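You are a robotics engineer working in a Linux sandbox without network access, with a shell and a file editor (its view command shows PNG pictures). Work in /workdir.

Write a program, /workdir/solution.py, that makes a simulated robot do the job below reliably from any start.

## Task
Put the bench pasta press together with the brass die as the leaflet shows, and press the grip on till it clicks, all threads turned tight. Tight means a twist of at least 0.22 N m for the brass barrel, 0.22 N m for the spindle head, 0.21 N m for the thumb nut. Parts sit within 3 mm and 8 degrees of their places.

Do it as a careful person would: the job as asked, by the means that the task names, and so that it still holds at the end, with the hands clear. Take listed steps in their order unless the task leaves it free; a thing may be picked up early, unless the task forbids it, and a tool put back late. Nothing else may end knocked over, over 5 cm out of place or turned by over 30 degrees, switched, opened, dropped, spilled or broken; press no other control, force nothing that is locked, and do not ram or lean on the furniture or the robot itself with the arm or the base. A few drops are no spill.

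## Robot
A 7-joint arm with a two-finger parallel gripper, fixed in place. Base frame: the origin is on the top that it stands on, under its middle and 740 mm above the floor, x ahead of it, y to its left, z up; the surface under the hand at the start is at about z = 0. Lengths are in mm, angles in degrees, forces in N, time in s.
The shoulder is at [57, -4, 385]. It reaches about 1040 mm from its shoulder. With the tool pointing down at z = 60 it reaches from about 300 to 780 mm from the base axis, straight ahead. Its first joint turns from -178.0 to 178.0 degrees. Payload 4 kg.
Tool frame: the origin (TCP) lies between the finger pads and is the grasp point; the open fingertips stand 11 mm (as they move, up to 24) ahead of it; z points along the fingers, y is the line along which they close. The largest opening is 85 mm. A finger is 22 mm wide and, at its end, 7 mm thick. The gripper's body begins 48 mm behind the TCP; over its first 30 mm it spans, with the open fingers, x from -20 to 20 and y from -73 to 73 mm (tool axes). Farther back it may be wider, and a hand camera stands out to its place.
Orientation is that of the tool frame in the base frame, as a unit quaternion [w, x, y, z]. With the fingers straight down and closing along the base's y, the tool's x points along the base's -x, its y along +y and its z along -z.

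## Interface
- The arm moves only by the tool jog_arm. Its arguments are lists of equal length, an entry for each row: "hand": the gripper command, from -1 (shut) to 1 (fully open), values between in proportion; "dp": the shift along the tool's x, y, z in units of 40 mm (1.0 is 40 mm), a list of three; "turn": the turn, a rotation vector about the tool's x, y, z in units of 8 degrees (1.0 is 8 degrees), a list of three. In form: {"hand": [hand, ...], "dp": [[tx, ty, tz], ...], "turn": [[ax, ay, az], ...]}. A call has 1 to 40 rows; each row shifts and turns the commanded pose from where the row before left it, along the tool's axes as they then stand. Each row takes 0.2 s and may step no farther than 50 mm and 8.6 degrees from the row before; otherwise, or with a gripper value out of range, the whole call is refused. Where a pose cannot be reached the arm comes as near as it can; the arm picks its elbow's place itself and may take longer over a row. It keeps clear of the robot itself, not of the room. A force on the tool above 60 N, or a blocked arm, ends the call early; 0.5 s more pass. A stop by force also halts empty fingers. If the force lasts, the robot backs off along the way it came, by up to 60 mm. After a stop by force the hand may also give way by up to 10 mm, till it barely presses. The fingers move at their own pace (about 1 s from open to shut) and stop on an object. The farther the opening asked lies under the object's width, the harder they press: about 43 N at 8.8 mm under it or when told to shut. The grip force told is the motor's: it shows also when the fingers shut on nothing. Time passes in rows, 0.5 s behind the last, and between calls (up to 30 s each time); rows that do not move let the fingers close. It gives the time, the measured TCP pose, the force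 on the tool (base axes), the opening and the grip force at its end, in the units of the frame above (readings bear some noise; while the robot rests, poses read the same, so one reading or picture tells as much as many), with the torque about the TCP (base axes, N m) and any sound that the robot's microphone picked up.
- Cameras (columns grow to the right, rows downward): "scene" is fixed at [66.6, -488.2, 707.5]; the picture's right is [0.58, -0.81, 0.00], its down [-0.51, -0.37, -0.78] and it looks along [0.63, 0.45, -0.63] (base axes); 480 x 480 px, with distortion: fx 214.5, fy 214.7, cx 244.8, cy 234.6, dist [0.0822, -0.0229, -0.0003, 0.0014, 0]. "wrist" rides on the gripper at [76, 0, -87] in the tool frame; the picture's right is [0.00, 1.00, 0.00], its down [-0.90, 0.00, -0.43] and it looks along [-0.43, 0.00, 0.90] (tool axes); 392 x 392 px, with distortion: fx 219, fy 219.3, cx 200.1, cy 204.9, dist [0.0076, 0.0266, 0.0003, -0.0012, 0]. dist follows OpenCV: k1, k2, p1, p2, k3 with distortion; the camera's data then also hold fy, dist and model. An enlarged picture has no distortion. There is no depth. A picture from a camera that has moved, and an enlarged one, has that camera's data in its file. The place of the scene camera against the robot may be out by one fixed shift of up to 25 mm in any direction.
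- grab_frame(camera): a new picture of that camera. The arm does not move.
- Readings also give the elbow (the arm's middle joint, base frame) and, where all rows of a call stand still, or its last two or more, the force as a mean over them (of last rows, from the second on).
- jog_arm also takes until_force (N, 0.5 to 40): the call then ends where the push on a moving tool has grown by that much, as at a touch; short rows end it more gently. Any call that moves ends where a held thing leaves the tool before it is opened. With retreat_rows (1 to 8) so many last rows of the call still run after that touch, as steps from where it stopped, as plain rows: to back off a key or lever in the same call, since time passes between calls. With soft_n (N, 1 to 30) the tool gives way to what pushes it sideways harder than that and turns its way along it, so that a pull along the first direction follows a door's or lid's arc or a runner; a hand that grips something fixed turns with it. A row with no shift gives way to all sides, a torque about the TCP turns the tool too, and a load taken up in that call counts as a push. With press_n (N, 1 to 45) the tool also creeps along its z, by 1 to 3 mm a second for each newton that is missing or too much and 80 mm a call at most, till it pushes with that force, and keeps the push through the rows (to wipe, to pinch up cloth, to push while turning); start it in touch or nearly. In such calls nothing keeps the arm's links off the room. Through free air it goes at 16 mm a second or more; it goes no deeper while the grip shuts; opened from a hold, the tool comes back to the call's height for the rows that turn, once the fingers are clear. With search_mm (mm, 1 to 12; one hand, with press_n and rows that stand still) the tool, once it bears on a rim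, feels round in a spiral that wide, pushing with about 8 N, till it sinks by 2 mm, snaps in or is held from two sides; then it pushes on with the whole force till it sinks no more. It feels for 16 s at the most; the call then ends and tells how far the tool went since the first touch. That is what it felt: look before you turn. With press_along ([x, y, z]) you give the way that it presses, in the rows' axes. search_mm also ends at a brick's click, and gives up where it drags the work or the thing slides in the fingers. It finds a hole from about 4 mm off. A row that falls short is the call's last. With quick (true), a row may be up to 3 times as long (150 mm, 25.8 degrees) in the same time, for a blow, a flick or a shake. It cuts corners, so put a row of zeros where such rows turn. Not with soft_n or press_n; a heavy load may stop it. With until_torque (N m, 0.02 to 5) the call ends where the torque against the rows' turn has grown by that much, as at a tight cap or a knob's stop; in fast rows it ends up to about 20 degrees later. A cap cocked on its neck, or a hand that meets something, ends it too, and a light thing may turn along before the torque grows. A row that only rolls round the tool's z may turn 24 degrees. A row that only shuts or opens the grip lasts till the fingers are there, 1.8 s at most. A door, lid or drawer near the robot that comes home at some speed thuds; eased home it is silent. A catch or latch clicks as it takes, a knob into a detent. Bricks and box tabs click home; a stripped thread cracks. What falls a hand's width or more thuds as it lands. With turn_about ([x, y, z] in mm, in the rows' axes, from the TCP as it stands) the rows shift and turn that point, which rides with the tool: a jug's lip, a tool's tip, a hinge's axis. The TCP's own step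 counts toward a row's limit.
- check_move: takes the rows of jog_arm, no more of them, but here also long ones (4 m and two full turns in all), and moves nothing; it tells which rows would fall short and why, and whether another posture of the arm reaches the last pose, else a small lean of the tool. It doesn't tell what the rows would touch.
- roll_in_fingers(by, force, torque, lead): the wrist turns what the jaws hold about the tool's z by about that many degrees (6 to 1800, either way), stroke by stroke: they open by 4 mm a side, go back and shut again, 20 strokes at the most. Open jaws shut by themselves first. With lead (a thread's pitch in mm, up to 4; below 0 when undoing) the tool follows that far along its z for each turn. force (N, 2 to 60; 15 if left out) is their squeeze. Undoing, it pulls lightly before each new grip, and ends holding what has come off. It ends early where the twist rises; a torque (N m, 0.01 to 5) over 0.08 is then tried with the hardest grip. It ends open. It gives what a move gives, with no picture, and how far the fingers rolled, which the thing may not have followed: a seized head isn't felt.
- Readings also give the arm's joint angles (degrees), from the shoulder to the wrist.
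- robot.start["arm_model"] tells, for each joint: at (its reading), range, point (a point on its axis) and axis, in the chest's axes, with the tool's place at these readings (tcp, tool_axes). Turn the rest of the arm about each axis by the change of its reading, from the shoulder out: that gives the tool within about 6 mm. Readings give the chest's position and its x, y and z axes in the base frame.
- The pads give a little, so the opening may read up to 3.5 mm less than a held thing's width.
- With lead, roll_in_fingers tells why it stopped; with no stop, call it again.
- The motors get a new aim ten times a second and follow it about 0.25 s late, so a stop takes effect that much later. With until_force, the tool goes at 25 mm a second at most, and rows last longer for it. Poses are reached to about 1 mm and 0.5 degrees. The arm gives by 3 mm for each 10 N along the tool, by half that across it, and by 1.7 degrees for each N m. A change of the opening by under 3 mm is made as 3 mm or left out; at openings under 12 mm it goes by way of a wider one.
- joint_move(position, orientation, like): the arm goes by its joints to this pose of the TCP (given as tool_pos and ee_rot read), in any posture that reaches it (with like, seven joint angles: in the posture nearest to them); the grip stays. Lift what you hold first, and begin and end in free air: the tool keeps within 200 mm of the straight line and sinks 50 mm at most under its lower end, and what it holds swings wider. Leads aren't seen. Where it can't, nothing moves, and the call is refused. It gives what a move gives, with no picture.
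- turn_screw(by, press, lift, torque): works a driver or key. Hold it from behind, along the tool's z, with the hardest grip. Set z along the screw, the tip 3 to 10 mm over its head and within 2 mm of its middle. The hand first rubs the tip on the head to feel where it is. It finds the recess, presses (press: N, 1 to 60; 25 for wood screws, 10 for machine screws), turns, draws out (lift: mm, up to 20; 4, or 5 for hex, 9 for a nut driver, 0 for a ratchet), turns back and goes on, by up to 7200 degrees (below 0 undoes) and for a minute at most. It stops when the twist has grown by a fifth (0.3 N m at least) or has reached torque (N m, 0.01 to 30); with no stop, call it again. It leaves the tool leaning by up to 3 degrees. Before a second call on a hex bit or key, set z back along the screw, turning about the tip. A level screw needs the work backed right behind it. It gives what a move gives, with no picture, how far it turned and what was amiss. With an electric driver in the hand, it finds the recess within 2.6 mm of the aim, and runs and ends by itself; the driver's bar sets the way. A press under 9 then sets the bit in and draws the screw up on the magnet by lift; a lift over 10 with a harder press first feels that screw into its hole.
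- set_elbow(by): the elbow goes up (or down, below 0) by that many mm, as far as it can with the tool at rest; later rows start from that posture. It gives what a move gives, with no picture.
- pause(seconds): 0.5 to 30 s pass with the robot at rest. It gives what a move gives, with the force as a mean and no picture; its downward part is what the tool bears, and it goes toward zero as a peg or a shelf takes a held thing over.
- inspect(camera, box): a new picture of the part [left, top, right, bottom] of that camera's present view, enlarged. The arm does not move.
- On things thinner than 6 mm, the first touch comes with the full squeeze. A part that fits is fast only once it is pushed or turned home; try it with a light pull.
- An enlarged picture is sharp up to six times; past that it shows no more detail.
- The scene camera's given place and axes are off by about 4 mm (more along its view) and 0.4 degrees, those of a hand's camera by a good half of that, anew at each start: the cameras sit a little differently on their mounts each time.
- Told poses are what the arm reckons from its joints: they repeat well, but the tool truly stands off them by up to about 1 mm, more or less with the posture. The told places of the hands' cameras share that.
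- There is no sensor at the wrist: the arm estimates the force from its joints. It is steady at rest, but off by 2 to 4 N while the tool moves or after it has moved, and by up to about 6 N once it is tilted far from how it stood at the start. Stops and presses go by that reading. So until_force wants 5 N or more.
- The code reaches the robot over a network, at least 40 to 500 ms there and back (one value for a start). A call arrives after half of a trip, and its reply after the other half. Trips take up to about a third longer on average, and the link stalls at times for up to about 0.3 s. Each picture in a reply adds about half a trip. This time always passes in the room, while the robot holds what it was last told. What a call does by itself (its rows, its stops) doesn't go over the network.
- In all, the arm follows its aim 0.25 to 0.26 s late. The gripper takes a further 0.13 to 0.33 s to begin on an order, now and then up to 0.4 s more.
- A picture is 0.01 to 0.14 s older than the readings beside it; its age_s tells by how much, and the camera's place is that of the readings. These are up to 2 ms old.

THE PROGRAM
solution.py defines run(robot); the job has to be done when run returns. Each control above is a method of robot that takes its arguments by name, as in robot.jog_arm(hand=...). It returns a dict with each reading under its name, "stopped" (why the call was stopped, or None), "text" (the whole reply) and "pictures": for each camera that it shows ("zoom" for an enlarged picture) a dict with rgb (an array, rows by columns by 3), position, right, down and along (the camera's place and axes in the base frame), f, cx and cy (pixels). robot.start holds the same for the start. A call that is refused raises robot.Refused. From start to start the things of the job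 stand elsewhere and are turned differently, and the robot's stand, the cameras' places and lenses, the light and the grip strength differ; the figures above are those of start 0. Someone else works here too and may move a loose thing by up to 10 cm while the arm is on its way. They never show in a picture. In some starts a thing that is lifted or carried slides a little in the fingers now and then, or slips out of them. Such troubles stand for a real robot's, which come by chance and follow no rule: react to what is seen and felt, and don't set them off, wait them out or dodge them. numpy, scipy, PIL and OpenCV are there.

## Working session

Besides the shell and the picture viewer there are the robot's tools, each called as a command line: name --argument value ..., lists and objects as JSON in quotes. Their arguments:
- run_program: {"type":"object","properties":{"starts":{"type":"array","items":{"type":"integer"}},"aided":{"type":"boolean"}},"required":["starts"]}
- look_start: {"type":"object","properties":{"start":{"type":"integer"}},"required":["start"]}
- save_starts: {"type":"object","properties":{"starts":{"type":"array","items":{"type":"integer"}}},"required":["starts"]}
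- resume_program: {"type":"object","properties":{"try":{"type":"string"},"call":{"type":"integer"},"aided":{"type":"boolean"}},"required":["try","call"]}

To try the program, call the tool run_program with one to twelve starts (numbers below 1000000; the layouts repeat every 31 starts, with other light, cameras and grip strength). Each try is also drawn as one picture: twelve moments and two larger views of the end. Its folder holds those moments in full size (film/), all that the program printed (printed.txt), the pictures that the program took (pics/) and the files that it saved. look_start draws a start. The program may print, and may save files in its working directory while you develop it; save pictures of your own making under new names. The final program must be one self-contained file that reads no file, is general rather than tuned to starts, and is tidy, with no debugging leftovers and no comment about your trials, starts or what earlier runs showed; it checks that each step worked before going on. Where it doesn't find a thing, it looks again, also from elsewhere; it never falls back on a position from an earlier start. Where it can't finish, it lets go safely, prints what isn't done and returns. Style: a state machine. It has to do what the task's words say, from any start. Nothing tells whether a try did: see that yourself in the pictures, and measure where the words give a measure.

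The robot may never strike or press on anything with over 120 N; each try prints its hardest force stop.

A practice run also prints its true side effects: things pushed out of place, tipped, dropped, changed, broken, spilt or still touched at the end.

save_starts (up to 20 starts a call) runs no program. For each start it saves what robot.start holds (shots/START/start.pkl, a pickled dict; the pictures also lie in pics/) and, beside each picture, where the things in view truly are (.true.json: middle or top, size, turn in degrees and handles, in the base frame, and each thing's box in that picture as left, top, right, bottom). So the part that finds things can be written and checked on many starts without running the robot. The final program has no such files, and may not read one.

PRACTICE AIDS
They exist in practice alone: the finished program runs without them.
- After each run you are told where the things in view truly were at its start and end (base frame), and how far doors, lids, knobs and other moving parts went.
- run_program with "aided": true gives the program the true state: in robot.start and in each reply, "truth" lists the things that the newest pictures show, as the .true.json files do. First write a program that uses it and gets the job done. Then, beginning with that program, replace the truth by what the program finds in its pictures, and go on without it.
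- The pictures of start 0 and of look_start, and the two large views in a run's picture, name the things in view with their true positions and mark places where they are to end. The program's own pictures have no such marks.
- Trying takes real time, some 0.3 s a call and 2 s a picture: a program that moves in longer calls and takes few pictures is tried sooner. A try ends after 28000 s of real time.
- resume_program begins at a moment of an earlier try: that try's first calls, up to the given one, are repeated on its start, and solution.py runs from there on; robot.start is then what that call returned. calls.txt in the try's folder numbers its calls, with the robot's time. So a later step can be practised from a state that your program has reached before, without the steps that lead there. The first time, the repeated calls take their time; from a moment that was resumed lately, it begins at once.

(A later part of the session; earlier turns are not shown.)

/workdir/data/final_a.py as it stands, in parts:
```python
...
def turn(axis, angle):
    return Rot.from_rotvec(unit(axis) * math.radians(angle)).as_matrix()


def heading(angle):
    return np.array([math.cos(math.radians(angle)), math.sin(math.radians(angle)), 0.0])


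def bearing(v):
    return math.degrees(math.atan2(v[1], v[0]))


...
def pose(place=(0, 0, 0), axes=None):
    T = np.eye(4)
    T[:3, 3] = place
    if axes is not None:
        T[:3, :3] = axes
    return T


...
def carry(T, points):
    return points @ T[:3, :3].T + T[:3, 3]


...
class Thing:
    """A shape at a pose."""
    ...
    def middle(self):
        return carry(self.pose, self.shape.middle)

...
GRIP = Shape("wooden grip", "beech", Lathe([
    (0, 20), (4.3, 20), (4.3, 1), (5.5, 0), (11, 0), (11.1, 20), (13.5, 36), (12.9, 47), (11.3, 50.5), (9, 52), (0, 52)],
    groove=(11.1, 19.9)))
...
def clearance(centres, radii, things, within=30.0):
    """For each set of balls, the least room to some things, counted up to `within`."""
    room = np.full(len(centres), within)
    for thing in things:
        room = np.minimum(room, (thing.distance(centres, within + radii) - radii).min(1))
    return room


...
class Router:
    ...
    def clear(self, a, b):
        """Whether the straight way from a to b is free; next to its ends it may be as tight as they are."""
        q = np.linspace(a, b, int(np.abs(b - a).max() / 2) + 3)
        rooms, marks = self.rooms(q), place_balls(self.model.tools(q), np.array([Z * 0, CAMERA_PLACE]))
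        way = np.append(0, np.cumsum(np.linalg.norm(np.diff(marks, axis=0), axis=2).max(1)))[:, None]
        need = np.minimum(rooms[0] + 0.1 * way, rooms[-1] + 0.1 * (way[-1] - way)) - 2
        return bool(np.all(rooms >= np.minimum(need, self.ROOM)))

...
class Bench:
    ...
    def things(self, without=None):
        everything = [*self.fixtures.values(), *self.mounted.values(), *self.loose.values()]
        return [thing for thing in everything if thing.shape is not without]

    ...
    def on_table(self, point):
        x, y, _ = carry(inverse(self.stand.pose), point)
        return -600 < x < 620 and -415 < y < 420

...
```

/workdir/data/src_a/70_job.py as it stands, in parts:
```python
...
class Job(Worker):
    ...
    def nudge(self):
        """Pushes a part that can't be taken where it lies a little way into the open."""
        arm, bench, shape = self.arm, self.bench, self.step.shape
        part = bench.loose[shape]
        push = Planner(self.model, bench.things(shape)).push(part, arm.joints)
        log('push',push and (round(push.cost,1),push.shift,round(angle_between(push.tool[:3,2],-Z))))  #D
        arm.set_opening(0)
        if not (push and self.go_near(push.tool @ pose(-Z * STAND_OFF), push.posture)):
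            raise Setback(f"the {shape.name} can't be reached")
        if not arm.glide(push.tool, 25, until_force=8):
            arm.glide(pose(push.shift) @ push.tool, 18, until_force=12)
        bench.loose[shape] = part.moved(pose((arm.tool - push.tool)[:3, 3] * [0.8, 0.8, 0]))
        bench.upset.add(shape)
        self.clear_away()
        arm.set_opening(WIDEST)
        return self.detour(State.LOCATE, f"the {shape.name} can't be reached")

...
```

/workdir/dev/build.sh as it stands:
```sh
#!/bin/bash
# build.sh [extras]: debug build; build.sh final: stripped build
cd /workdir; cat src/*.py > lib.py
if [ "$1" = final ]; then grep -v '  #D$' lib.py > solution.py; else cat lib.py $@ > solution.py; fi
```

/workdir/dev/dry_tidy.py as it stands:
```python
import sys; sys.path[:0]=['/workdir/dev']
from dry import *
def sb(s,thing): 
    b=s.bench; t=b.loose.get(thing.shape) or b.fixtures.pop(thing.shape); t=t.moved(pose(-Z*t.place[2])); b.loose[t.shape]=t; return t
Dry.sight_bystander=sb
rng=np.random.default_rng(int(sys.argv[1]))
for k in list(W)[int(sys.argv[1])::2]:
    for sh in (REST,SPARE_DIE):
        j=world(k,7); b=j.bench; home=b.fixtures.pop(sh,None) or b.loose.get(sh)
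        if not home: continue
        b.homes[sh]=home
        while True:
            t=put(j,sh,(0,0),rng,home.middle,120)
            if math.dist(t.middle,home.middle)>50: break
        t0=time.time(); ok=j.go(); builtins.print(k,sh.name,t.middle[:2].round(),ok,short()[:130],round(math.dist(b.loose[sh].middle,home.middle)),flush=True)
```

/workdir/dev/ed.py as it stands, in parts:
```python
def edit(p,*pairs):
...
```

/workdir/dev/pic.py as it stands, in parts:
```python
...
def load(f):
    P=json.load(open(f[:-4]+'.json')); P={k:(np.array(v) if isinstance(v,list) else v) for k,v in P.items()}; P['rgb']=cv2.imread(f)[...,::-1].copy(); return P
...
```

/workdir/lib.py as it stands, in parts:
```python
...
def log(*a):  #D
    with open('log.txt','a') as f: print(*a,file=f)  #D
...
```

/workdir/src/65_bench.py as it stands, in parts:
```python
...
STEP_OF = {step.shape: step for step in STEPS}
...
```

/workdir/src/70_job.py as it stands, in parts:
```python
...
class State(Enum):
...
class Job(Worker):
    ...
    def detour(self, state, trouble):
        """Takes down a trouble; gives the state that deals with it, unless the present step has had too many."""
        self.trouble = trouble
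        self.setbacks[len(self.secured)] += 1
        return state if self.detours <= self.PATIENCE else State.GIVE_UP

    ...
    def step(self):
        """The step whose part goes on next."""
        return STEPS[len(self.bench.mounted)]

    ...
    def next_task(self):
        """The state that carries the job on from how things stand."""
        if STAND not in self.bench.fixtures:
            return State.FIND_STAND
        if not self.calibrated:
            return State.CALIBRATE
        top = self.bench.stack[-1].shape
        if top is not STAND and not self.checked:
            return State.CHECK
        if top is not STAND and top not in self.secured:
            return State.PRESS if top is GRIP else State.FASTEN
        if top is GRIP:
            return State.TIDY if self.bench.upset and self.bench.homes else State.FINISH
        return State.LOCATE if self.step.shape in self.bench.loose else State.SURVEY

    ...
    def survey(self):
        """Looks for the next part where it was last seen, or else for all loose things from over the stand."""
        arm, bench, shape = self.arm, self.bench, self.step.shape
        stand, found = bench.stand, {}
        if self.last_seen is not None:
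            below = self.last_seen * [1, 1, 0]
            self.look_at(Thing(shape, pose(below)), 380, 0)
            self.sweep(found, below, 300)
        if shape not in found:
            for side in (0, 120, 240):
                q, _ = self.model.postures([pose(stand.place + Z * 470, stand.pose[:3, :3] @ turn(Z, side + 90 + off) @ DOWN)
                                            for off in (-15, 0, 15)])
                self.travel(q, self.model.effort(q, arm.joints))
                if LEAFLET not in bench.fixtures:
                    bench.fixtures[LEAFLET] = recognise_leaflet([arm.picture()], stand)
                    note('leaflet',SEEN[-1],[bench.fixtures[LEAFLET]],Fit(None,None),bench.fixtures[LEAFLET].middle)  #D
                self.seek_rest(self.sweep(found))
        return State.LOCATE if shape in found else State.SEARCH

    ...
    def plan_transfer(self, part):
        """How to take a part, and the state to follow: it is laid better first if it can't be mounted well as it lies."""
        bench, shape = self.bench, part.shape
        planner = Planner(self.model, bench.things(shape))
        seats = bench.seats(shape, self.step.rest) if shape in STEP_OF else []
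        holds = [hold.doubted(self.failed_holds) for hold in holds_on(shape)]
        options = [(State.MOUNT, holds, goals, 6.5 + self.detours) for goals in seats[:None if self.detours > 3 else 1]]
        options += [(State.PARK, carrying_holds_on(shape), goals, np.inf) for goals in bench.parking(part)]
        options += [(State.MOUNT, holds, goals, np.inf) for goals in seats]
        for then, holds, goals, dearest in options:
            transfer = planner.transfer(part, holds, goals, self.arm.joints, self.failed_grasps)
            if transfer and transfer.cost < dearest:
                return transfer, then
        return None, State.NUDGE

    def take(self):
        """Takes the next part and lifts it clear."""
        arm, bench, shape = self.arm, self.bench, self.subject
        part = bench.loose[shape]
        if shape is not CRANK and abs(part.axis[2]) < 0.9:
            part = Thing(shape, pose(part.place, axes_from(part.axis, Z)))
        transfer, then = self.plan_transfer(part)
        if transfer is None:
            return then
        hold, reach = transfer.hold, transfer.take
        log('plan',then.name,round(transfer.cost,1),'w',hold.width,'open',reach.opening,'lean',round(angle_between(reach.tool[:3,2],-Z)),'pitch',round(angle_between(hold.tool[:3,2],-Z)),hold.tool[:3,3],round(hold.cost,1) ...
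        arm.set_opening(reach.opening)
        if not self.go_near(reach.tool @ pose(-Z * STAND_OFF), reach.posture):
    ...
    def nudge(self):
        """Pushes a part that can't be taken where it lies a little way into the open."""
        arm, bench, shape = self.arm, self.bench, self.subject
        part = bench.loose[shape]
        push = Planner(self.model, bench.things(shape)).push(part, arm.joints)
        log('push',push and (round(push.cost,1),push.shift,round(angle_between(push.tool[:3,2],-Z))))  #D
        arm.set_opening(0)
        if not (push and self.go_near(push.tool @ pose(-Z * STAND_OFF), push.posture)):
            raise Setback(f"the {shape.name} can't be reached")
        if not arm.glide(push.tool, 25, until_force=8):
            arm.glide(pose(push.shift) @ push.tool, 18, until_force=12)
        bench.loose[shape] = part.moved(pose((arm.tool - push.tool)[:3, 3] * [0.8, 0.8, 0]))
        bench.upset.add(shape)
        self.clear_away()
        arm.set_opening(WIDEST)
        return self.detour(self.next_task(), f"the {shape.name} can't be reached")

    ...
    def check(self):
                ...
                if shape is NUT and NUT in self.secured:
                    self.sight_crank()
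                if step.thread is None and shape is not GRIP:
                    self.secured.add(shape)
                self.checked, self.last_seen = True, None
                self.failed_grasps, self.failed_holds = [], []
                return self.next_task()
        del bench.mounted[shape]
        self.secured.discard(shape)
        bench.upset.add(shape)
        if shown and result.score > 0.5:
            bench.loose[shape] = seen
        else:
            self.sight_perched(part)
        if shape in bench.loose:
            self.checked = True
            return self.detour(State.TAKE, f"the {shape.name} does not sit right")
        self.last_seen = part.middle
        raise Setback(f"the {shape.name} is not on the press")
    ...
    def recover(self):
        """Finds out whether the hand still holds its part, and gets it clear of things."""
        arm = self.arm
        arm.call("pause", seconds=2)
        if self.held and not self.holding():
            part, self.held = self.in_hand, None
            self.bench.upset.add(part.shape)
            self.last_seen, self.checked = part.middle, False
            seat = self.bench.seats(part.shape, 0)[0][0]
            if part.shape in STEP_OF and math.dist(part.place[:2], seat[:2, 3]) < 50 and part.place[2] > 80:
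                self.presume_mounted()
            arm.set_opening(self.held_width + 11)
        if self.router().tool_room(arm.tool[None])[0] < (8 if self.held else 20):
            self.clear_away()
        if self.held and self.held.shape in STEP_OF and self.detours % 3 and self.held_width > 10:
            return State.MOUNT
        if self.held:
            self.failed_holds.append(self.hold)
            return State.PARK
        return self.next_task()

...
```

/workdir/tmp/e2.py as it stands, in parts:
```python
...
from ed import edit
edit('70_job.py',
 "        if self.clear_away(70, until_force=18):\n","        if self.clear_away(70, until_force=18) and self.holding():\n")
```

```bash
cd /workdir && cat src/65_bench.py && ls runs/049_start190 && cat runs/049_start190/printed.txt | tail -20
```

```text
# ---------------------------------------------------------------- the steps of the leaflet, and what is on the bench

@dataclass
class Thread:
    """The hold for turning a part, the thread's pitch, and the twist to stop at."""

    hold: Hold
    lead: float
    torque: float


@dataclass
class Step:
    """The heights of a part's underside as it begins to go on, as it is let go, and at home."""

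    shape: Shape
    entry: float
    rest: float
    home: float
    thread: Thread = None

    @property
    def slides_home(self):
        return self.rest - self.home > 10


STEPS = [
    Step(DIE, 100, 95.5, 94),
    Step(BARREL, 112, 96, 90, Thread(hold_at(Z * 80, 54.8, 12), 2, 0.42)),
    Step(PISTON, 186, 158, 112),
    Step(HEAD, 186, 179.3, 173.4, Thread(hold_at(Z * 31, 39, 6), 2, 0.42)),
    Step(CRANK, 267, 244.3, 244.3),
    Step(NUT, 267, 259.6, 254.3, Thread(hold_at(Z * 15, 27.6, 6), 1, 0.33)),
    Step(GRIP, 272.3, 256.3, 254.3)]
STEP_OF = {step.shape: step for step in STEPS}


class Bench:
    """What is known of the things on the bench."""

    def __init__(self):
        self.fixtures = {ROBOT_MOUNT: Thing(ROBOT_MOUNT, np.eye(4))}
        self.mounted = {}
        self.loose = {}
        self.upset = set()
        self.missed = []
        self.homes = {}

    @property
    def stand(self):
        return self.fixtures[STAND]

    @property
    def stack(self):
        return [self.stand, *self.mounted.values()]

    def set_stand(self, stand):
        self.fixtures.update({STAND: stand, WALLS: Thing(WALLS, stand.pose)})

    def things(self, without=None):
        everything = [*self.fixtures.values(), *self.mounted.values(), *self.loose.values()]
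        return [thing for thing in everything if thing.shape is not without]

    def hiders(self, *without):
        """The things that may stand between the camera and some others."""
        return [thing for thing in self.things(WALLS) if thing.shape not in without]

    def standing(self):
        """The tall things that stay where they are."""
        return self.hiders(REST, *self.loose)

    def on_table(self, point):
        x, y, _ = carry(inverse(self.stand.pose), point)
        return -600 < x < 620 and -415 < y < 420

    def table_marks(self):
        """Points spread over those parts of the table that have nothing on them or over them."""
        grid = carry(self.stand.pose, np.array([(x, y, 15.0) for x in range(-560, 601, 60) for y in range(-390, 391, 60)]))
        return grid[clearance(grid[:, None] + Z * np.arange(0, 300, 30)[:, None], 0.0, self.standing()) > 20]

    def deceptive(self, thing):
        """Whether a thing was twice not found at a place where it had seemed to be."""
        return sum(other.shape is thing.shape and math.dist(other.middle, thing.middle) < 25 for other in self.missed) > 1

    def note(self, thing):
        """Takes down where a loose thing is; whatever was thought to be there has gone."""
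        self.loose = {shape: other for shape, other in self.loose.items() if np.linalg.norm(other.middle - thing.middle) > 20}
        self.loose[thing.shape] = thing
        self.note_home(thing)

    def note_home(self, thing):
        """Takes down where a thing stands that is no part of the press, unless a falling part may have moved it already."""
        if thing.shape not in STEP_OF and not self.upset:
            self.homes.setdefault(thing.shape, thing)

    def way_home(self, thing):
        """The shift and the turn that bring such a thing back to where it stood."""
        home = self.homes[thing.shape]
        yaw = wrap(bearing(home.pose[:3, 0]) - bearing(thing.pose[:3, 0]), 180) if thing.shape in ANGULAR else 0.0
        return home.place - thing.place, yaw

    def seats(self, shape, height):
        """The poses that a part can have at a height over its place, in sets, the best set first."""
        place = carry(self.mounted[CRANK].pose, X * CRANK_THROW) if shape is GRIP else self.stand.place
        place = place * [1, 1, 0] + Z * height
        if shape is not CRANK:
            return [np.array([pose(place, turn(Z, yaw)) for yaw in range(0, 360, 15)])]
        shown = bearing(self.stand.pose[:3, 0])
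        nearest = shown + wrap(bearing(self.mounted[HEAD].pose[:3, 0]) - shown, 90)
        return [np.array([pose(place, turn(Z, nearest + yaw)) for yaw in yaws]) for yaws in ((0,), (90, 180, 270))]

    def free_spot(self, part):
        """A free piece of the table in easy reach where a part could be left."""
        grid = carry(self.stand.pose, np.array([(x, y, 0.0) for x in range(-400, 401, 30) for y in range(-280, 141, 30)]))
        room = clearance(grid[:, None] + Z * [[10], [90]], 0.0, self.things(part.shape), 150.0)
        awkward = unhandiness(grid) + np.abs(np.linalg.norm(grid, axis=1) - BEST_REACH) / 4
        return grid[np.argmax(room - awkward - np.linalg.norm(grid - part.middle, axis=1) / 15)]

    def parking(self, part):
        """The poses in which a part could be left on the table, in sets, the handiest first.

        The crank may also be left on a slant, from which it sinks flat; a thing with a home goes there, or close by.
        """
        if part.shape in self.homes:
            shift, yaw = self.way_home(part)
            axes = turn(Z, yaw + bearing(part.pose[:3, 0]))
            return [np.array([pose(part.place + shift + heading(side) * off + Z * 2.5, axes)
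                              for side in range(0, 360 if off else 1, 30)]) for off in (0, 15, 30)]
        spot, sets = self.free_spot(part), []
        lies = [lie[:2] for lie in LIES[part.shape]]
        if part.shape is CRANK:
            lies += [(tilt, 0) for tilt in (30, -30, 50, -50, 65, -65)] + [(0, 55), (0, -55)]
        for tilt, roll in sorted(lies, key=lambda lie: abs(lie[0]) + 1.3 * abs(lie[1])):
            spins = range(0, 360, 15) if tilt % 180 and part.shape is not CRANK else [0]
            rests = [resting(part.shape, tilt, roll, 2.5) @ pose(axes=turn(Z, spin)) for spin in spins]
            sets.append(np.array([pose(spot, turn(Z, yaw)) @ rest for yaw in range(0, 360, 15) for rest in rests]))
        return sets


calls.txt
film
film.png
pics
printed.txt
solution.py
The press is together: its threads are tight and the grip has clicked on.
```

```bash
cd /workdir && ls runs | wc -l && ls runs/*/log.txt 2>/dev/null | wc -l && ls data/b035 data/b039 | head -30 && ls shots | head -50 | tr '\n' ' ' && sed -n 1,60p dev/dry.py
```

```text
216
152
data/b035:
035_start101
035_start107
035_start110
035_start114
035_start115
035_start117
035_start119
035_start93
035_start94
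035_start96
035_start97
src

data/b039:
039_start155
039_start156
039_start157
039_start158
039_start159
039_start160
039_start161
039_start162
039_start163
039_start164
039_start165
039_start166
src
0 1 10 11 12 13 14 15 16 17 18 19 2 20 21 22 23 24 25 26 27 28 29 3 30 4 5 6 7 8 9 """kinematic dry run with perfect perception"""
import sys; sys.path[:0]=['/workdir/dev']
from off import *
import types, builtins
OK=lambda: Fit(np.eye(4),np.eye(4),1.,1000.)
lib.note=lambda *a:None; lib.checkpoint=lambda *a:None; lib.print=lambda *a:None
lib.refine=lambda t,v,h:(t,OK()); lib.fit=lambda *a,**k:OK(); lib.recognise=lambda *a:None; lib.recognise_rest=lambda *a:None
def mbp(p,*a): return p,OK()
lib.shows_white=lambda *a:True; mbp.tries=0; lib.measure_between_pads=mbp; lib.measure_mounted=lambda p,v,h:(p,OK())
EV=[]
def lg(*a):
    if a[0]=='=====': EV.append(a[1][:3].lower())
    if a[0]=='SETBACK': EV.append('!'+str(a[1]))
    if a[0]=='push': EV.append(f'<{a[1] and (a[1][0],a[1][2])}>')
    if a[0]=='plan': EV.append(f'[{a[1][0]}{a[2]}/{a[8]}/{a[10]}]')
lib.log=lg
class Dry(Job):
    def __init__(s,k):
        super().__init__(Fake(pickle.load(open(f'/workdir/shots/{k}/start.pkl','rb')))); a=s.arm; s.calibrated=True; s.PATIENCE=5
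        a.picture=lambda *x:types.SimpleNamespace(eye=carry(a.tool,CAMERA_PLACE),n=0)
        def call(control,**k):
            if control=='joint_move':
                q=np.array(k['like']); r=s.router().rooms(np.linspace(a.joints,q,30)); 
                if r.min()<min(r[0].min(),r[-1].min(),3)-2.5: EV.append(f'!!graze{r.min():.0f}')
                setq(s,q)
            if control=='roll_in_fingers': return 'twist'
            if control=='jog_arm':
                if s.held and k.get('until_force')==18:
                    r=min(s.router().rooms(s.model.polish(a.joints[None],(a.aim@pose(np.array(k['dp'][0])*40*n))[None,:3,3],a.aim[None,:3,:3])[0])[0,1:1+len(s.bench.things())].min() for n in range(1,len(k['dp'])+1))
                    if r<-2.5: EV.append(f'!!lift{r:.0f}')
                T=a.aim; q=a.joints
                for dp,tn in zip(k['dp'],k['turn']):
                    T=T@twist(np.r_[np.array(dp)*40,np.array(tn)*8]); q2,good=s.model.polish(q[None],T[None,:3,3],T[None,:3,:3],5)
                    if not good[0] or s.model.margin(q2).min()<0: EV.append('!!short'); break
                    q=q2[0]
                keep=a.aim; setq(s,q); a.aim=keep
                if arm_room(s.model,q[None],s.bench.things())[0]<0: EV.append('!!arm')
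                w=(k['hand'][0]+1)*42.5
                a.reading['opening']=s.held_width if abs(s.held_width-12-w)<.01 or (s.held_width<12 and w==0) else w
                if k.get('press_n',0)>11: a.heard+='snap'
                if k.get('until_force')==6: return 'touch'
        a.call=call
    def sweep(s,found,*a): found.update({sh:1 for sh in s.bench.loose})
    def sight_square(s,v): pass
    def seek_rest(s,v): pass
    def park(s):
        sh=s.held.shape; r=super().park(); t=s.bench.loose[sh]
        if sh is CRANK and t.axis[2]>.3: s.bench.loose[sh]=Thing(sh,pose(t.middle*[1,1,0],turn(Z,bearing(t.pose[:3,0])))@resting(sh))
        EV.append('>%d'%angle_between(t.axis,Z)); return r
    def go(s,until=None):
        EV.clear(); st=s.next_task()
        while st is not State.DONE:
            if until and until in s.secured: return True
            EV.append(st.name[:3].lower())
            if st is State.GIVE_UP: s.give_up(); return False
            try: st=getattr(s,st.name.lower())()
            except Setback as e: EV.append('!'+str(e)); st=s.detour(State.RECOVER,str(e))
        return True
W=pickle.load(open('/workdir/data/worlds.pkl','rb'))
def world(k,n=0):
```

```bash
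cd /workdir && grep -h "blue die\|crank rest\|^rest" runs/039_start155/log.txt | head -12; python - <<'E'
import json,glob
print(open(glob.glob('shots/0/pics/*scene*.true.json')[0]).read()[:2500])
E
```

```text
spot 18 [162.4 135.3  15. ] ('blue die', array([163.1, 134.9,   9. ]), 0.75, 148)
rest? [([417.0, 2.0], 0.1, 152), ([405.0, 31.0], 0.22, 173), ([439.0, 3.0], 0.24, 172)]
rest? [([406.0, 16.0], 0.24, 141), ([421.0, 3.0], 0.25, 184), ([433.0, 4.0], 0.16, 148)]
rest? [([271.0, 22.0], 0.36, 142), ([298.0, 21.0], 0.14, 277), ([277.0, 37.0], 0.39, 155)]
rest? [([500.0, -196.0], 0.86, 515), ([528.0, -210.0], 0.19, 540), ([375.0, -142.0], 0.02, 294)]
rest 27 crank rest score 0.0 len 0 [ 500.2 -196.4    6. ]
spot 80 blue die score 0.77 len 425
spot 80 [163.1 134.8  15. ] ('blue die', array([162.8, 134.2,   9. ]), 0.77, 159)
rest? [([704.0, -314.0], 0.15, 340), ([654.0, -229.0], 0.05, 374), ([616.0, -212.0], 0.02, 389)]
{"time_s": 0.0, "things": [{"name": "brass die", "centre": [373.0, -124.0, 9.0], "size": [53.0, 53.0, 18.0], "yaw": -12.0, "tilt": 0, "foot_top_z": [0.0, 18.0], "box": [205, 295, 220, 309]}, {"name": "piston", "centre": [317.0, 188.0, 21.0], "size": [47.0, 47.0, 42.0], "yaw": -28.0, "tilt": 0, "foot_top_z": [0.0, 42.0], "box": [140, 267, 154, 280]}, {"name": "crank arm", "centre": [700.0, -289.0, 14.0], "size": [116.0, 24.0, 28.0], "yaw": 49.0, "tilt": 0, "foot_top_z": [0.0, 28.0], "box": [284, 257, 301, 280]}, {"name": "brass barrel", "centre": [257.0, 31.0, 33.0], "size": [72.0, 72.0, 96.0], "yaw": 158.0, "tilt": 97, "foot_top_z": [-9.0, 75.0], "box": [140, 284, 175, 315]}, {"name": "spindle head", "centre": [777.0, -35.0, 19.0], "size": [65.0, 65.0, 92.0], "yaw": 13.0, "tilt": 111, "foot_top_z": [-28.0, 66.0], "box": [244, 231, 257, 244]}, {"name": "thumb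 nut", "centre": [520.0, -112.0, 10.0], "size": [28.0, 28.0, 19.0], "yaw": 83.0, "tilt": 0, "foot_top_z": [0.0, 19.0], "box": [231, 272, 238, 279]}, {"name": "wooden grip", "centre": [663.0, -211.0, 13.0], "size": [27.0, 27.0, 52.0], "yaw": 138.0, "tilt": 86, "foot_top_z": [-2.0, 28.0], "box": [266, 261, 278, 268]}, {"name": "leaflet", "centre": [531.0, 257.0, 133.0], "size": [420.0, 193.0, 265.0], "yaw": -29.0, "tilt": 0, "foot_top_z": [0.0, 265.0], "box": [106, 179, 223, 269]}, {"name": "crank rest", "centre": [500.0, -196.0, 6.0], "size": [68.0, 48.0, 12.0], "yaw": -45.0, "tilt": 0, "foot_top_z": [0.0, 12.0], "box": [239, 282, 258, 296]}]}
```

```bash
cd /workdir && cat > dev/homes_check.py <<'E'
import json,glob,re,collections,numpy as np,os
T=collections.defaultdict(dict)
for k in range(31):
    for f in glob.glob(f'shots/{k}/pics/*.true.json'):
        for t in json.load(open(f))['things']: T[k][t['name']]=t
print('names',collections.Counter(n for k in T for n in T[k]))
logs={os.path.basename(os.path.dirname(f)):f for f in glob.glob('runs/*/log.txt')+glob.glob('data/b0*/*/log.txt')}
num=lambda s:np.array([float(x) for x in re.findall(r'-?\d+\.?\d*(?:e-?\d+)?',s)])
bad=0;n=collections.Counter()
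for name,f in sorted(logs.items()):
    b=int(name[:3]); s=int(name.split('start')[1])
    if b<35: continue
    txt=open(f).read(); k=s%31
    rest=[num(m) for m in re.findall(r'^rest \d+ crank rest score \S+ len \S+ \[([^\]]*)\]',txt,re.M)]
    die=[(num(m[0]),m[1]) for m in re.findall(r"\('blue die', array\(\[([^\]]*)\]\), ([\d.]+)",txt)]
    tr=T[k].get('crank rest'); td=T[k].get('blue die')
    er=[round(float(np.linalg.norm(r[:2]-tr['centre'][:2]))) for r in rest] if tr else None
    ed=[round(float(np.linalg.norm(r[:2]-(td['centre'][:2] if td else die[0][0][:2])))) for r,_ in die]
    n['runs']+=1; n['rest seen']+=bool(rest); n['die seen']+=bool(die)
    if (er and max(er)>8) or (ed and max(ed)>8) or not rest or not die: print(name,k,'rest',er,'die',bool(td),list(zip(ed,[d[1] for d in die])))
print(n)
E
python dev/homes_check.py
```

```text
names Counter({'brass die': 31, 'piston': 31, 'crank arm': 31, 'brass barrel': 31, 'spindle head': 31, 'thumb nut': 31, 'wooden grip': 31, 'crank rest': 21, 'leaflet': 19, 'blue die': 10})
035_start101 8 rest [11] die False [(0, '0.71'), (1, '0.72')]
035_start110 17 rest [] die False [(0, '0.7'), (2, '0.77'), (1, '0.75')]
035_start119 26 rest [1] die False []
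036_start134 10 rest [] die False [(0, '0.72'), (1, '0.77'), (0, '0.78'), (0, '0.71'), (0, '0.72')]
036_start135 11 rest None die False [(0, '0.74'), (2, '0.84')]
037_start143 19 rest [378, 1] die False [(0, '0.68'), (1, '0.78')]
037_start144 20 rest [] die False []
037_start145 21 rest [373, 3] die False [(0, '0.79'), (0, '0.81')]
037_start150 26 rest [2] die False []
037_start151 27 rest [] die False [(0, '0.72'), (1, '0.71')]
040_start0 0 rest [] die False []
040_start1 1 rest None die True []
040_start11 11 rest None die False []
040_start12 12 rest [] die False []
040_start14 14 rest None die True []
040_start17 17 rest [] die False []
040_start20 20 rest [] die False []
040_start21 21 rest [] die False []
040_start28 28 rest None die False []
040_start30 30 rest [] die False []
040_start4 4 rest [] die True []
040_start7 7 rest None die True []
042_start12 12 rest [2] die False [(0, '0.75'), (1, '0.62'), (0, '0.7'), (1, '0.62'), (1, '0.79'), (0, '0.75'), (1, '0.69'), (0, '0.74'), (2, '0.75'), (2, '0.69'), (2, '0.73'), (2, '0.76'), (44, '0.75'), (43, '0.75'), (43, '0.74'), (43, '0.77'), (44, '0.76'), (44, '0.75'), (44, '0.74'), (44, '0.74')]
042_start17 17 rest [2, 14] die False [(0, '0.74'), (1, '0.74'), (1, '0.74'), (1, '0.8'), (0, '0.78'), (0, '0.77'), (0, '0.78'), (0, '0.78'), (0, '0.77'), (0, '0.78'), (0, '0.77'), (0, '0.77'), (0, '0.76'), (0, '0.77'), (0, '0.78'), (0, '0.78')]
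042_start20 20 rest [2] die False []
042_start30 30 rest [3, 1] die False [(0, '0.69'), (3, '0.69'), (3, '0.77'), (31, '0.76'), (28, '0.7'), (31, '0.73'), (31, '0.74'), (31, '0.75'), (31, '0.75'), (32, '0.72'), (31, '0.73'), (31, '0.74')]
042_start4 4 rest [1] die True [(1, '0.8'), (0, '0.75'), (296, '0.75'), (296, '0.75')]
043_start20 20 rest [1] die False []
043_start26 26 rest [2] die False []
044_start3 3 rest [0, 18] die True [(0, '0.75'), (1, '0.75'), (0, '0.77'), (0, '0.88'), (0, '0.87'), (1, '0.76'), (1, '0.75'), (0, '0.77'), (0, '0.76'), (1, '0.75')]
047_start15 15 rest [] die False []
048_start15 15 rest [] die False []
Counter({'runs': 102, 'rest seen': 83, 'die seen': 82})
```

```bash
cd /workdir && grep -n "def recognise_rest" -A22 src/35_find.py; for r in 037_start143 037_start145; do f=$(ls runs/$r/log.txt data/b037/$r/log.txt 2>/dev/null | head -1); grep -B1 "^rest [0-9]" $f; done; python - <<'E'
import glob,re,os,numpy as np
logs={os.path.basename(os.path.dirname(f)):f for f in glob.glob('runs/*/log.txt')+glob.glob('data/b0*/*/log.txt')}
acc=[];rej=[]
for n,f in sorted(logs.items()):
    if int(n[:3])<39: continue
    L=open(f).read().split('\n')
    for i,l in enumerate(L):
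        if l.startswith('rest? '):
            try: c=eval(l[6:])
            except Exception: continue
            if not c: continue
            best=max(c,key=lambda x:x[1]*x[2]**.5)
            (acc if L[i+1].startswith('rest ') else rej).append((best[1],best[2],n))
print(len(acc),sorted(acc)[:14]); print(len(rej),sorted(rej)[-14:])
E
```

```text
262:def recognise_rest(view, point, hiders):
263-    """The crank's rest if it is within 90 mm of a point, or None; it is too like the table to make a spot."""
264-    tries = [settle(guess, [view], 3, hiders)
265-             for _, guess in Scan(view, point, 1.3).best(REST, resting(REST), point, 90, range(0, 180, 10), 3)]
266-    rest, result = max(tries, key=lambda entry: entry[1].evidence)
267-    log('rest?', [(np.round(t.place[:2]).tolist(), round(r.score, 2), round(r.length)) for t, r in tries])  #D
268-    return rest if result.length > 230 and (result.score - 0.35) * result.length > 55 else None
269-
270-
271-def likely_parts(view, known):
272-    """The places in a view that could be parts other than the known ones."""
273-    colours = colour_masks(view)
274-    marks = np.any([colours[shape.colour] for shape in LIES], axis=0)
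275-    return spots(view, marks & (view.cover(known, 3) == 0), 26, 15, 0.08)
276-
277-
278-def likely_stands(view):
279-    """The places in a view that could be the red stand."""
280-    return spots(view, colour_masks(view)["red"], 70, 50, 0.08)[:3]
281-
282-
283-def recognise_stand(view, point):
284-    """The stand if it is near a point, or None."""
rest? [([229.0, 271.0], 0.82, 174), ([375.0, 286.0], 0.09, 333), ([209.0, 252.0], 0.91, 57)]
rest 59 crank rest score 0.0 len 0 [228.7 270.6   6. ]
--
rest? [([592.0, 164.0], 0.82, 539), ([592.0, 164.0], 0.82, 539), ([622.0, 298.0], 0.27, 440)]
rest 217 crank rest score 0.0 len 0 [592.4 164.1   6. ]
rest? [([214.0, -159.0], 0.79, 148), ([262.0, -117.0], 0.26, 74), ([265.0, -275.0], 0.01, 332)]
rest 61 crank rest score 0.0 len 0 [ 213.8 -158.9    6. ]
--
rest? [([570.0, -268.0], 0.74, 538), ([648.0, -180.0], 0.16, 457), ([655.0, -198.0], 0.01, 544)]
rest 349 crank rest score 0.0 len 0 [ 570.1 -268.5    6. ]
78 [(0.5, 404, '044_start3'), (0.54, 510, '042_start30'), (0.59, 325, '042_start17'), (0.59, 410, '043_start9'), (0.62, 512, '043_start26'), (0.63, 513, '042_start4'), (0.64, 490, '044_start6'), (0.64, 512, '045_start24'), (0.64, 514, '044_start24'), (0.64, 553, '043_start5'), (0.65, 311, '043_start2'), (0.65, 535, '043_start5'), (0.66, 496, '042_start17'), (0.66, 512, '039_start163')]
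277 [(0.49, 197, '043_start13'), (0.49, 199, '043_start9'), (0.5, 146, '044_start19'), (0.52, 95, '042_start28'), (0.52, 146, '043_start2'), (0.53, 75, '044_start8'), (0.56, 87, '044_start18'), (0.58, 95, '043_start28'), (0.6, 113, '039_start158'), (0.61, 136, '039_start165'), (0.61, 207, '042_start12'), (0.63, 145, '045_start22'), (0.69, 201, '043_start2'), (0.93, 56, '039_start161')]
```

```bash
cd /workdir && python - <<'E'
import sys; sys.path.insert(0,'dev')
from ed import edit
edit('65_bench.py',
"        self.homes = {}\n","        self.homes = {}\n        self.fallen = False\n",
"if thing.shape not in STEP_OF and not self.upset:","if thing.shape not in STEP_OF and not self.fallen:",
"    def note_home(self, thing):\n",
'''    def note_fall(self, shape):
        """Takes down that a part has fallen: it may lie in any way now, and may have knocked other things away."""
        self.upset.add(shape)
        self.fallen = True

    def note_home(self, thing):
''')
edit('70_job.py',
"State.TIDY if self.bench.upset and self.bench.homes","State.TIDY if self.bench.fallen and self.bench.homes",
"        return None, State.NUDGE\n","        return None, State.NUDGE if shape in STEP_OF else State.GIVE_UP\n",
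"""        arm, bench, shape = self.arm, self.bench, self.subject
        part = bench.loose[shape]
        push =""","""        arm, bench, shape = self.arm, self.bench, self.step.shape
        part = bench.loose[shape]
        push =""",
"""return self.detour(self.next_task(), f"the {shape.name} can't be reached")""","""return self.detour(State.LOCATE, f"the {shape.name} can't be reached")""",
"""        self.secured.discard(shape)
        bench.upset.add(shape)
""","""        self.secured.discard(shape)
        bench.note_fall(shape)
""",
"            self.bench.upset.add(part.shape)\n","            self.bench.note_fall(part.shape)\n")
E
cat dev/ed.py; grep -n "fallen\|note_fall" src/*.py; sed -i 's/b.homes\[sh\]=home/b.homes[sh]=home; b.fallen=True/' dev/dry_tidy.py; sed -n 60,100p dev/dry.py
```

```text
def edit(p,*pairs):
    p='/workdir/src/'+p; s=open(p).read()
    for a,b in zip(pairs[::2],pairs[1::2]):
        if isinstance(a,tuple):
            i=s.index(a[0]); j=s.index(a[1],i); s=s[:i]+b+s[j:]
        else:
            assert s.count(a)==1,(s.count(a),a); s=s.replace(a,b)
    open(p,'w').write(s)
src/65_bench.py:48:        self.fallen = False
src/65_bench.py:92:    def note_fall(self, shape):
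src/65_bench.py:93:        """Takes down that a part has fallen: it may lie in any way now, and may have knocked other things away."""
src/65_bench.py:95:        self.fallen = True
src/65_bench.py:99:        if thing.shape not in STEP_OF and not self.fallen:
src/70_job.py:330:            return State.TIDY if self.bench.fallen and self.bench.homes else State.FINISH
src/70_job.py:615:        bench.note_fall(shape)
src/70_job.py:693:            self.bench.note_fall(part.shape)
def world(k,n=0):
    j=Dry(k); b=j.bench; w={SH[x]:Thing(SH[x],p.copy()) for x,p in W[k].items()}
    b.set_stand(w.pop(STAND)); b.fixtures.update({s:w.pop(s) for s in (LEAFLET,REST) if s in w}); b.loose=w
    for st in STEPS[:n]:
        sh=st.shape; del b.loose[sh]; b.mounted[sh]=Thing(sh,b.seats(sh,st.home)[0][0]); b.mounted[sh].pose[:3,:3]=b.stand.pose[:3,:3]; j.secured.add(sh)
    if n:
        q=j.model.postures(pose(b.stand.place+Z*400,axes_from(-Z,b.stand.place)))[0]; setq(j,q[np.argmin(j.model.strain(q))])
    return j
def put(j,sh,lie,rng,near,far=130):
    for _ in range(500):
        c=near+heading(rng.uniform(0,360))*rng.uniform(0,far)
        t=Thing(sh,pose(c*[1,1,0],turn(Z,rng.uniform(0,360)))@resting(sh,*lie[:2]))
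        if clearance(carry(t.pose,sh.corners)[None],0.,j.bench.things(sh))[0]>2 and j.bench.on_table(t.middle): break
    j.bench.loose[sh]=t; j.bench.upset.add(sh); return t
short=lambda: ' '.join(k for k,_ in __import__('itertools').groupby(e for e in EV if e not in('loc','tak','che','fas','rec','mou','pre','fin','par','nud')))
if __name__=='__main__':
    mode,half=sys.argv[1],int(sys.argv[2])
    if mode=='all':
        for k in list(W)[half::2]:
            t=time.time(); j=world(k); ok=j.go(); builtins.print(k,ok,short(),round(time.time()-t),flush=True)
    else:
        rng=np.random.default_rng(half)
        for n,st in enumerate(STEPS):
            if mode!='drop' and mode not in st.shape.name: continue
            for lie in LIES[st.shape]:
                for rep in range(int(sys.argv[3])):
                    k=list(W)[rng.integers(len(W))]; t0=time.time(); j=world(k,n)
                    t=put(j,st.shape,lie,rng,j.bench.stand.place if rep%2 else j.bench.loose[st.shape].middle)
                    ok=j.go(st.shape); builtins.print(st.shape.name,lie[:2],k,carry(inverse(j.bench.stand.pose),t.middle)[:2].round(),'OK' if ok else 'FAIL',short()[:230],round(time.time()-t0),flush=True)
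```

```bash
cd /workdir && cat > dev/t_tidy.py <<'E'


import zlib
class Messy(Job):
    def __init__(self, robot):
        super().__init__(robot)
        self.rng = np.random.default_rng(zlib.crc32(robot.start['pictures']['wrist']['rgb'].tobytes())); self.phase = 0
    def locate(self):
        b, rng = self.bench, self.rng
        self.true_homes = dict(b.homes); print('homes', [(s.name, t.middle.round().tolist()) for s, t in b.homes.items()])
        taken = []
        for s, t in self.true_homes.items():
            for _ in range(300):
                c = t.place + heading(rng.uniform(0, 360)) * rng.uniform(65, 140)
                g = Thing(s, pose(c, turn(Z, bearing(t.pose[:3, 0]) + rng.uniform(-90, 90))))
                if clearance(carry(g.pose, s.corners)[None], 0., b.things(s) + taken + [o for o in self.true_homes.values() if o is not t])[0] > 30 and b.on_table(c) and 270 < np.linalg.norm(c) < 820: break
            b.homes[s] = g; taken.append(g)
        print('away', [(s.name, t.middle.round().tolist()) for s, t in b.homes.items()])
        b.fallen = True; self.secured.add(GRIP); self.phase = 1
        return self.next_task()
    def next_task(self):
        if not self.phase: return super().next_task()
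        if not self.bench.homes and self.phase == 1:
            print('phase 2 at', round(self.arm.reading['t']), 'detours', self.detours)
            self.phase = 2; self.bench.homes = dict(self.true_homes); self.setbacks.clear()
        return State.TIDY if self.bench.homes else State.FINISH
def run(robot):
    Messy(robot).run()
E
dev/build.sh dev/t_tidy.py
(python dev/dry_tidy.py 0 > tmp/dt0.txt 2>&1 &  python dev/dry_tidy.py 1 > tmp/dt1.txt 2>&1; wait); cat tmp/dt0.txt tmp/dt1.txt | awk '{print}' | cut -c1-170 | grep -v True; cat tmp/dt0.txt tmp/dt1.txt | grep -c True
```

```text
19 blue die [173. 143.] False tid giv 55
28 blue die [114. 251.] False tid giv 101
48
```

run_program --starts '[4]'

```text
start 4: the program ran to its end; ended at 378 s after 337 calls; force stops 0; side effects: bp rest was pushed out of place; picture: runs/050_start4/film.png
truly, at the start (base frame, mm): brass die middle [471.0, -283.0, 9.0], turned -79.0 degrees; piston middle [319.0, 273.0, 21.0], turned 58.0 degrees; crank arm middle [574.0, 52.0, 14.0], turned 140.0 degrees; brass barrel middle [253.0, 171.0, 33.0], turned 142.0 degrees; spindle head middle [633.0, -144.0, 19.0], turned -44.0 degrees; thumb nut middle [375.0, -47.0, 10.0], turned 77.0 degrees; wooden grip middle [684.0, -227.0, 13.0], turned -139.0 degrees; leaflet middle [669.0, 191.0, 133.0], turned -42.0 degrees; crank rest middle [571.0, -266.0, 6.0], turned -45.0 degrees; blue die middle [233.0, 64.0, 9.0], turned -45.0 degrees
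truly, at the end (base frame, mm): brass die middle [471.0, -283.0, 9.0], turned -79.0 degrees; piston middle [319.0, 273.0, 21.0], turned 58.0 degrees; crank arm middle [574.0, 52.0, 14.0], turned 140.0 degrees; brass barrel middle [253.0, 171.0, 33.0], turned 142.0 degrees; spindle head middle [633.0, -144.0, 19.0], turned -44.0 degrees; thumb nut middle [375.0, -47.0, 10.0], turned 77.0 degrees; wooden grip middle [684.0, -227.0, 13.0], turned -139.0 degrees; crank rest middle [480.0, -282.0, 24.0], turned 8.0 degrees
homes [('blue die', [232.0, 65.0, 9.0]), ('crank rest', [570.0, -266.0, 6.0])]
away [('blue die', [372.0, 69.0, 9.0]), ('crank rest', [480.0, -282.0, 6.0])]
phase 2 at 162 detours 4
236 148 TIDY the crank rest is not where it stood
246 164 TIDY the crank rest is not where it stood
258 177 TIDY the crank rest is not where it stood
267 192 TIDY the crank rest is not where it stood
283 209 TIDY the crank rest is not where it stood
292 225 TIDY the crank rest is not where it stood
304 238 TIDY the crank rest is not where it stood
314 253 TIDY the crank rest is not where it stood
324 268 TIDY the crank rest is not where it stood
334 284 TIDY the crank rest is not where it stood
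346 297 TIDY the crank rest is not where it stood
356 312 TIDY the crank rest is not where it stood
373 334 TIDY the crank rest is not where it stood
Not done: brass die, brass barrel, piston, spindle head, crank arm, thumb nut; the crank rest is not where it stood.
```

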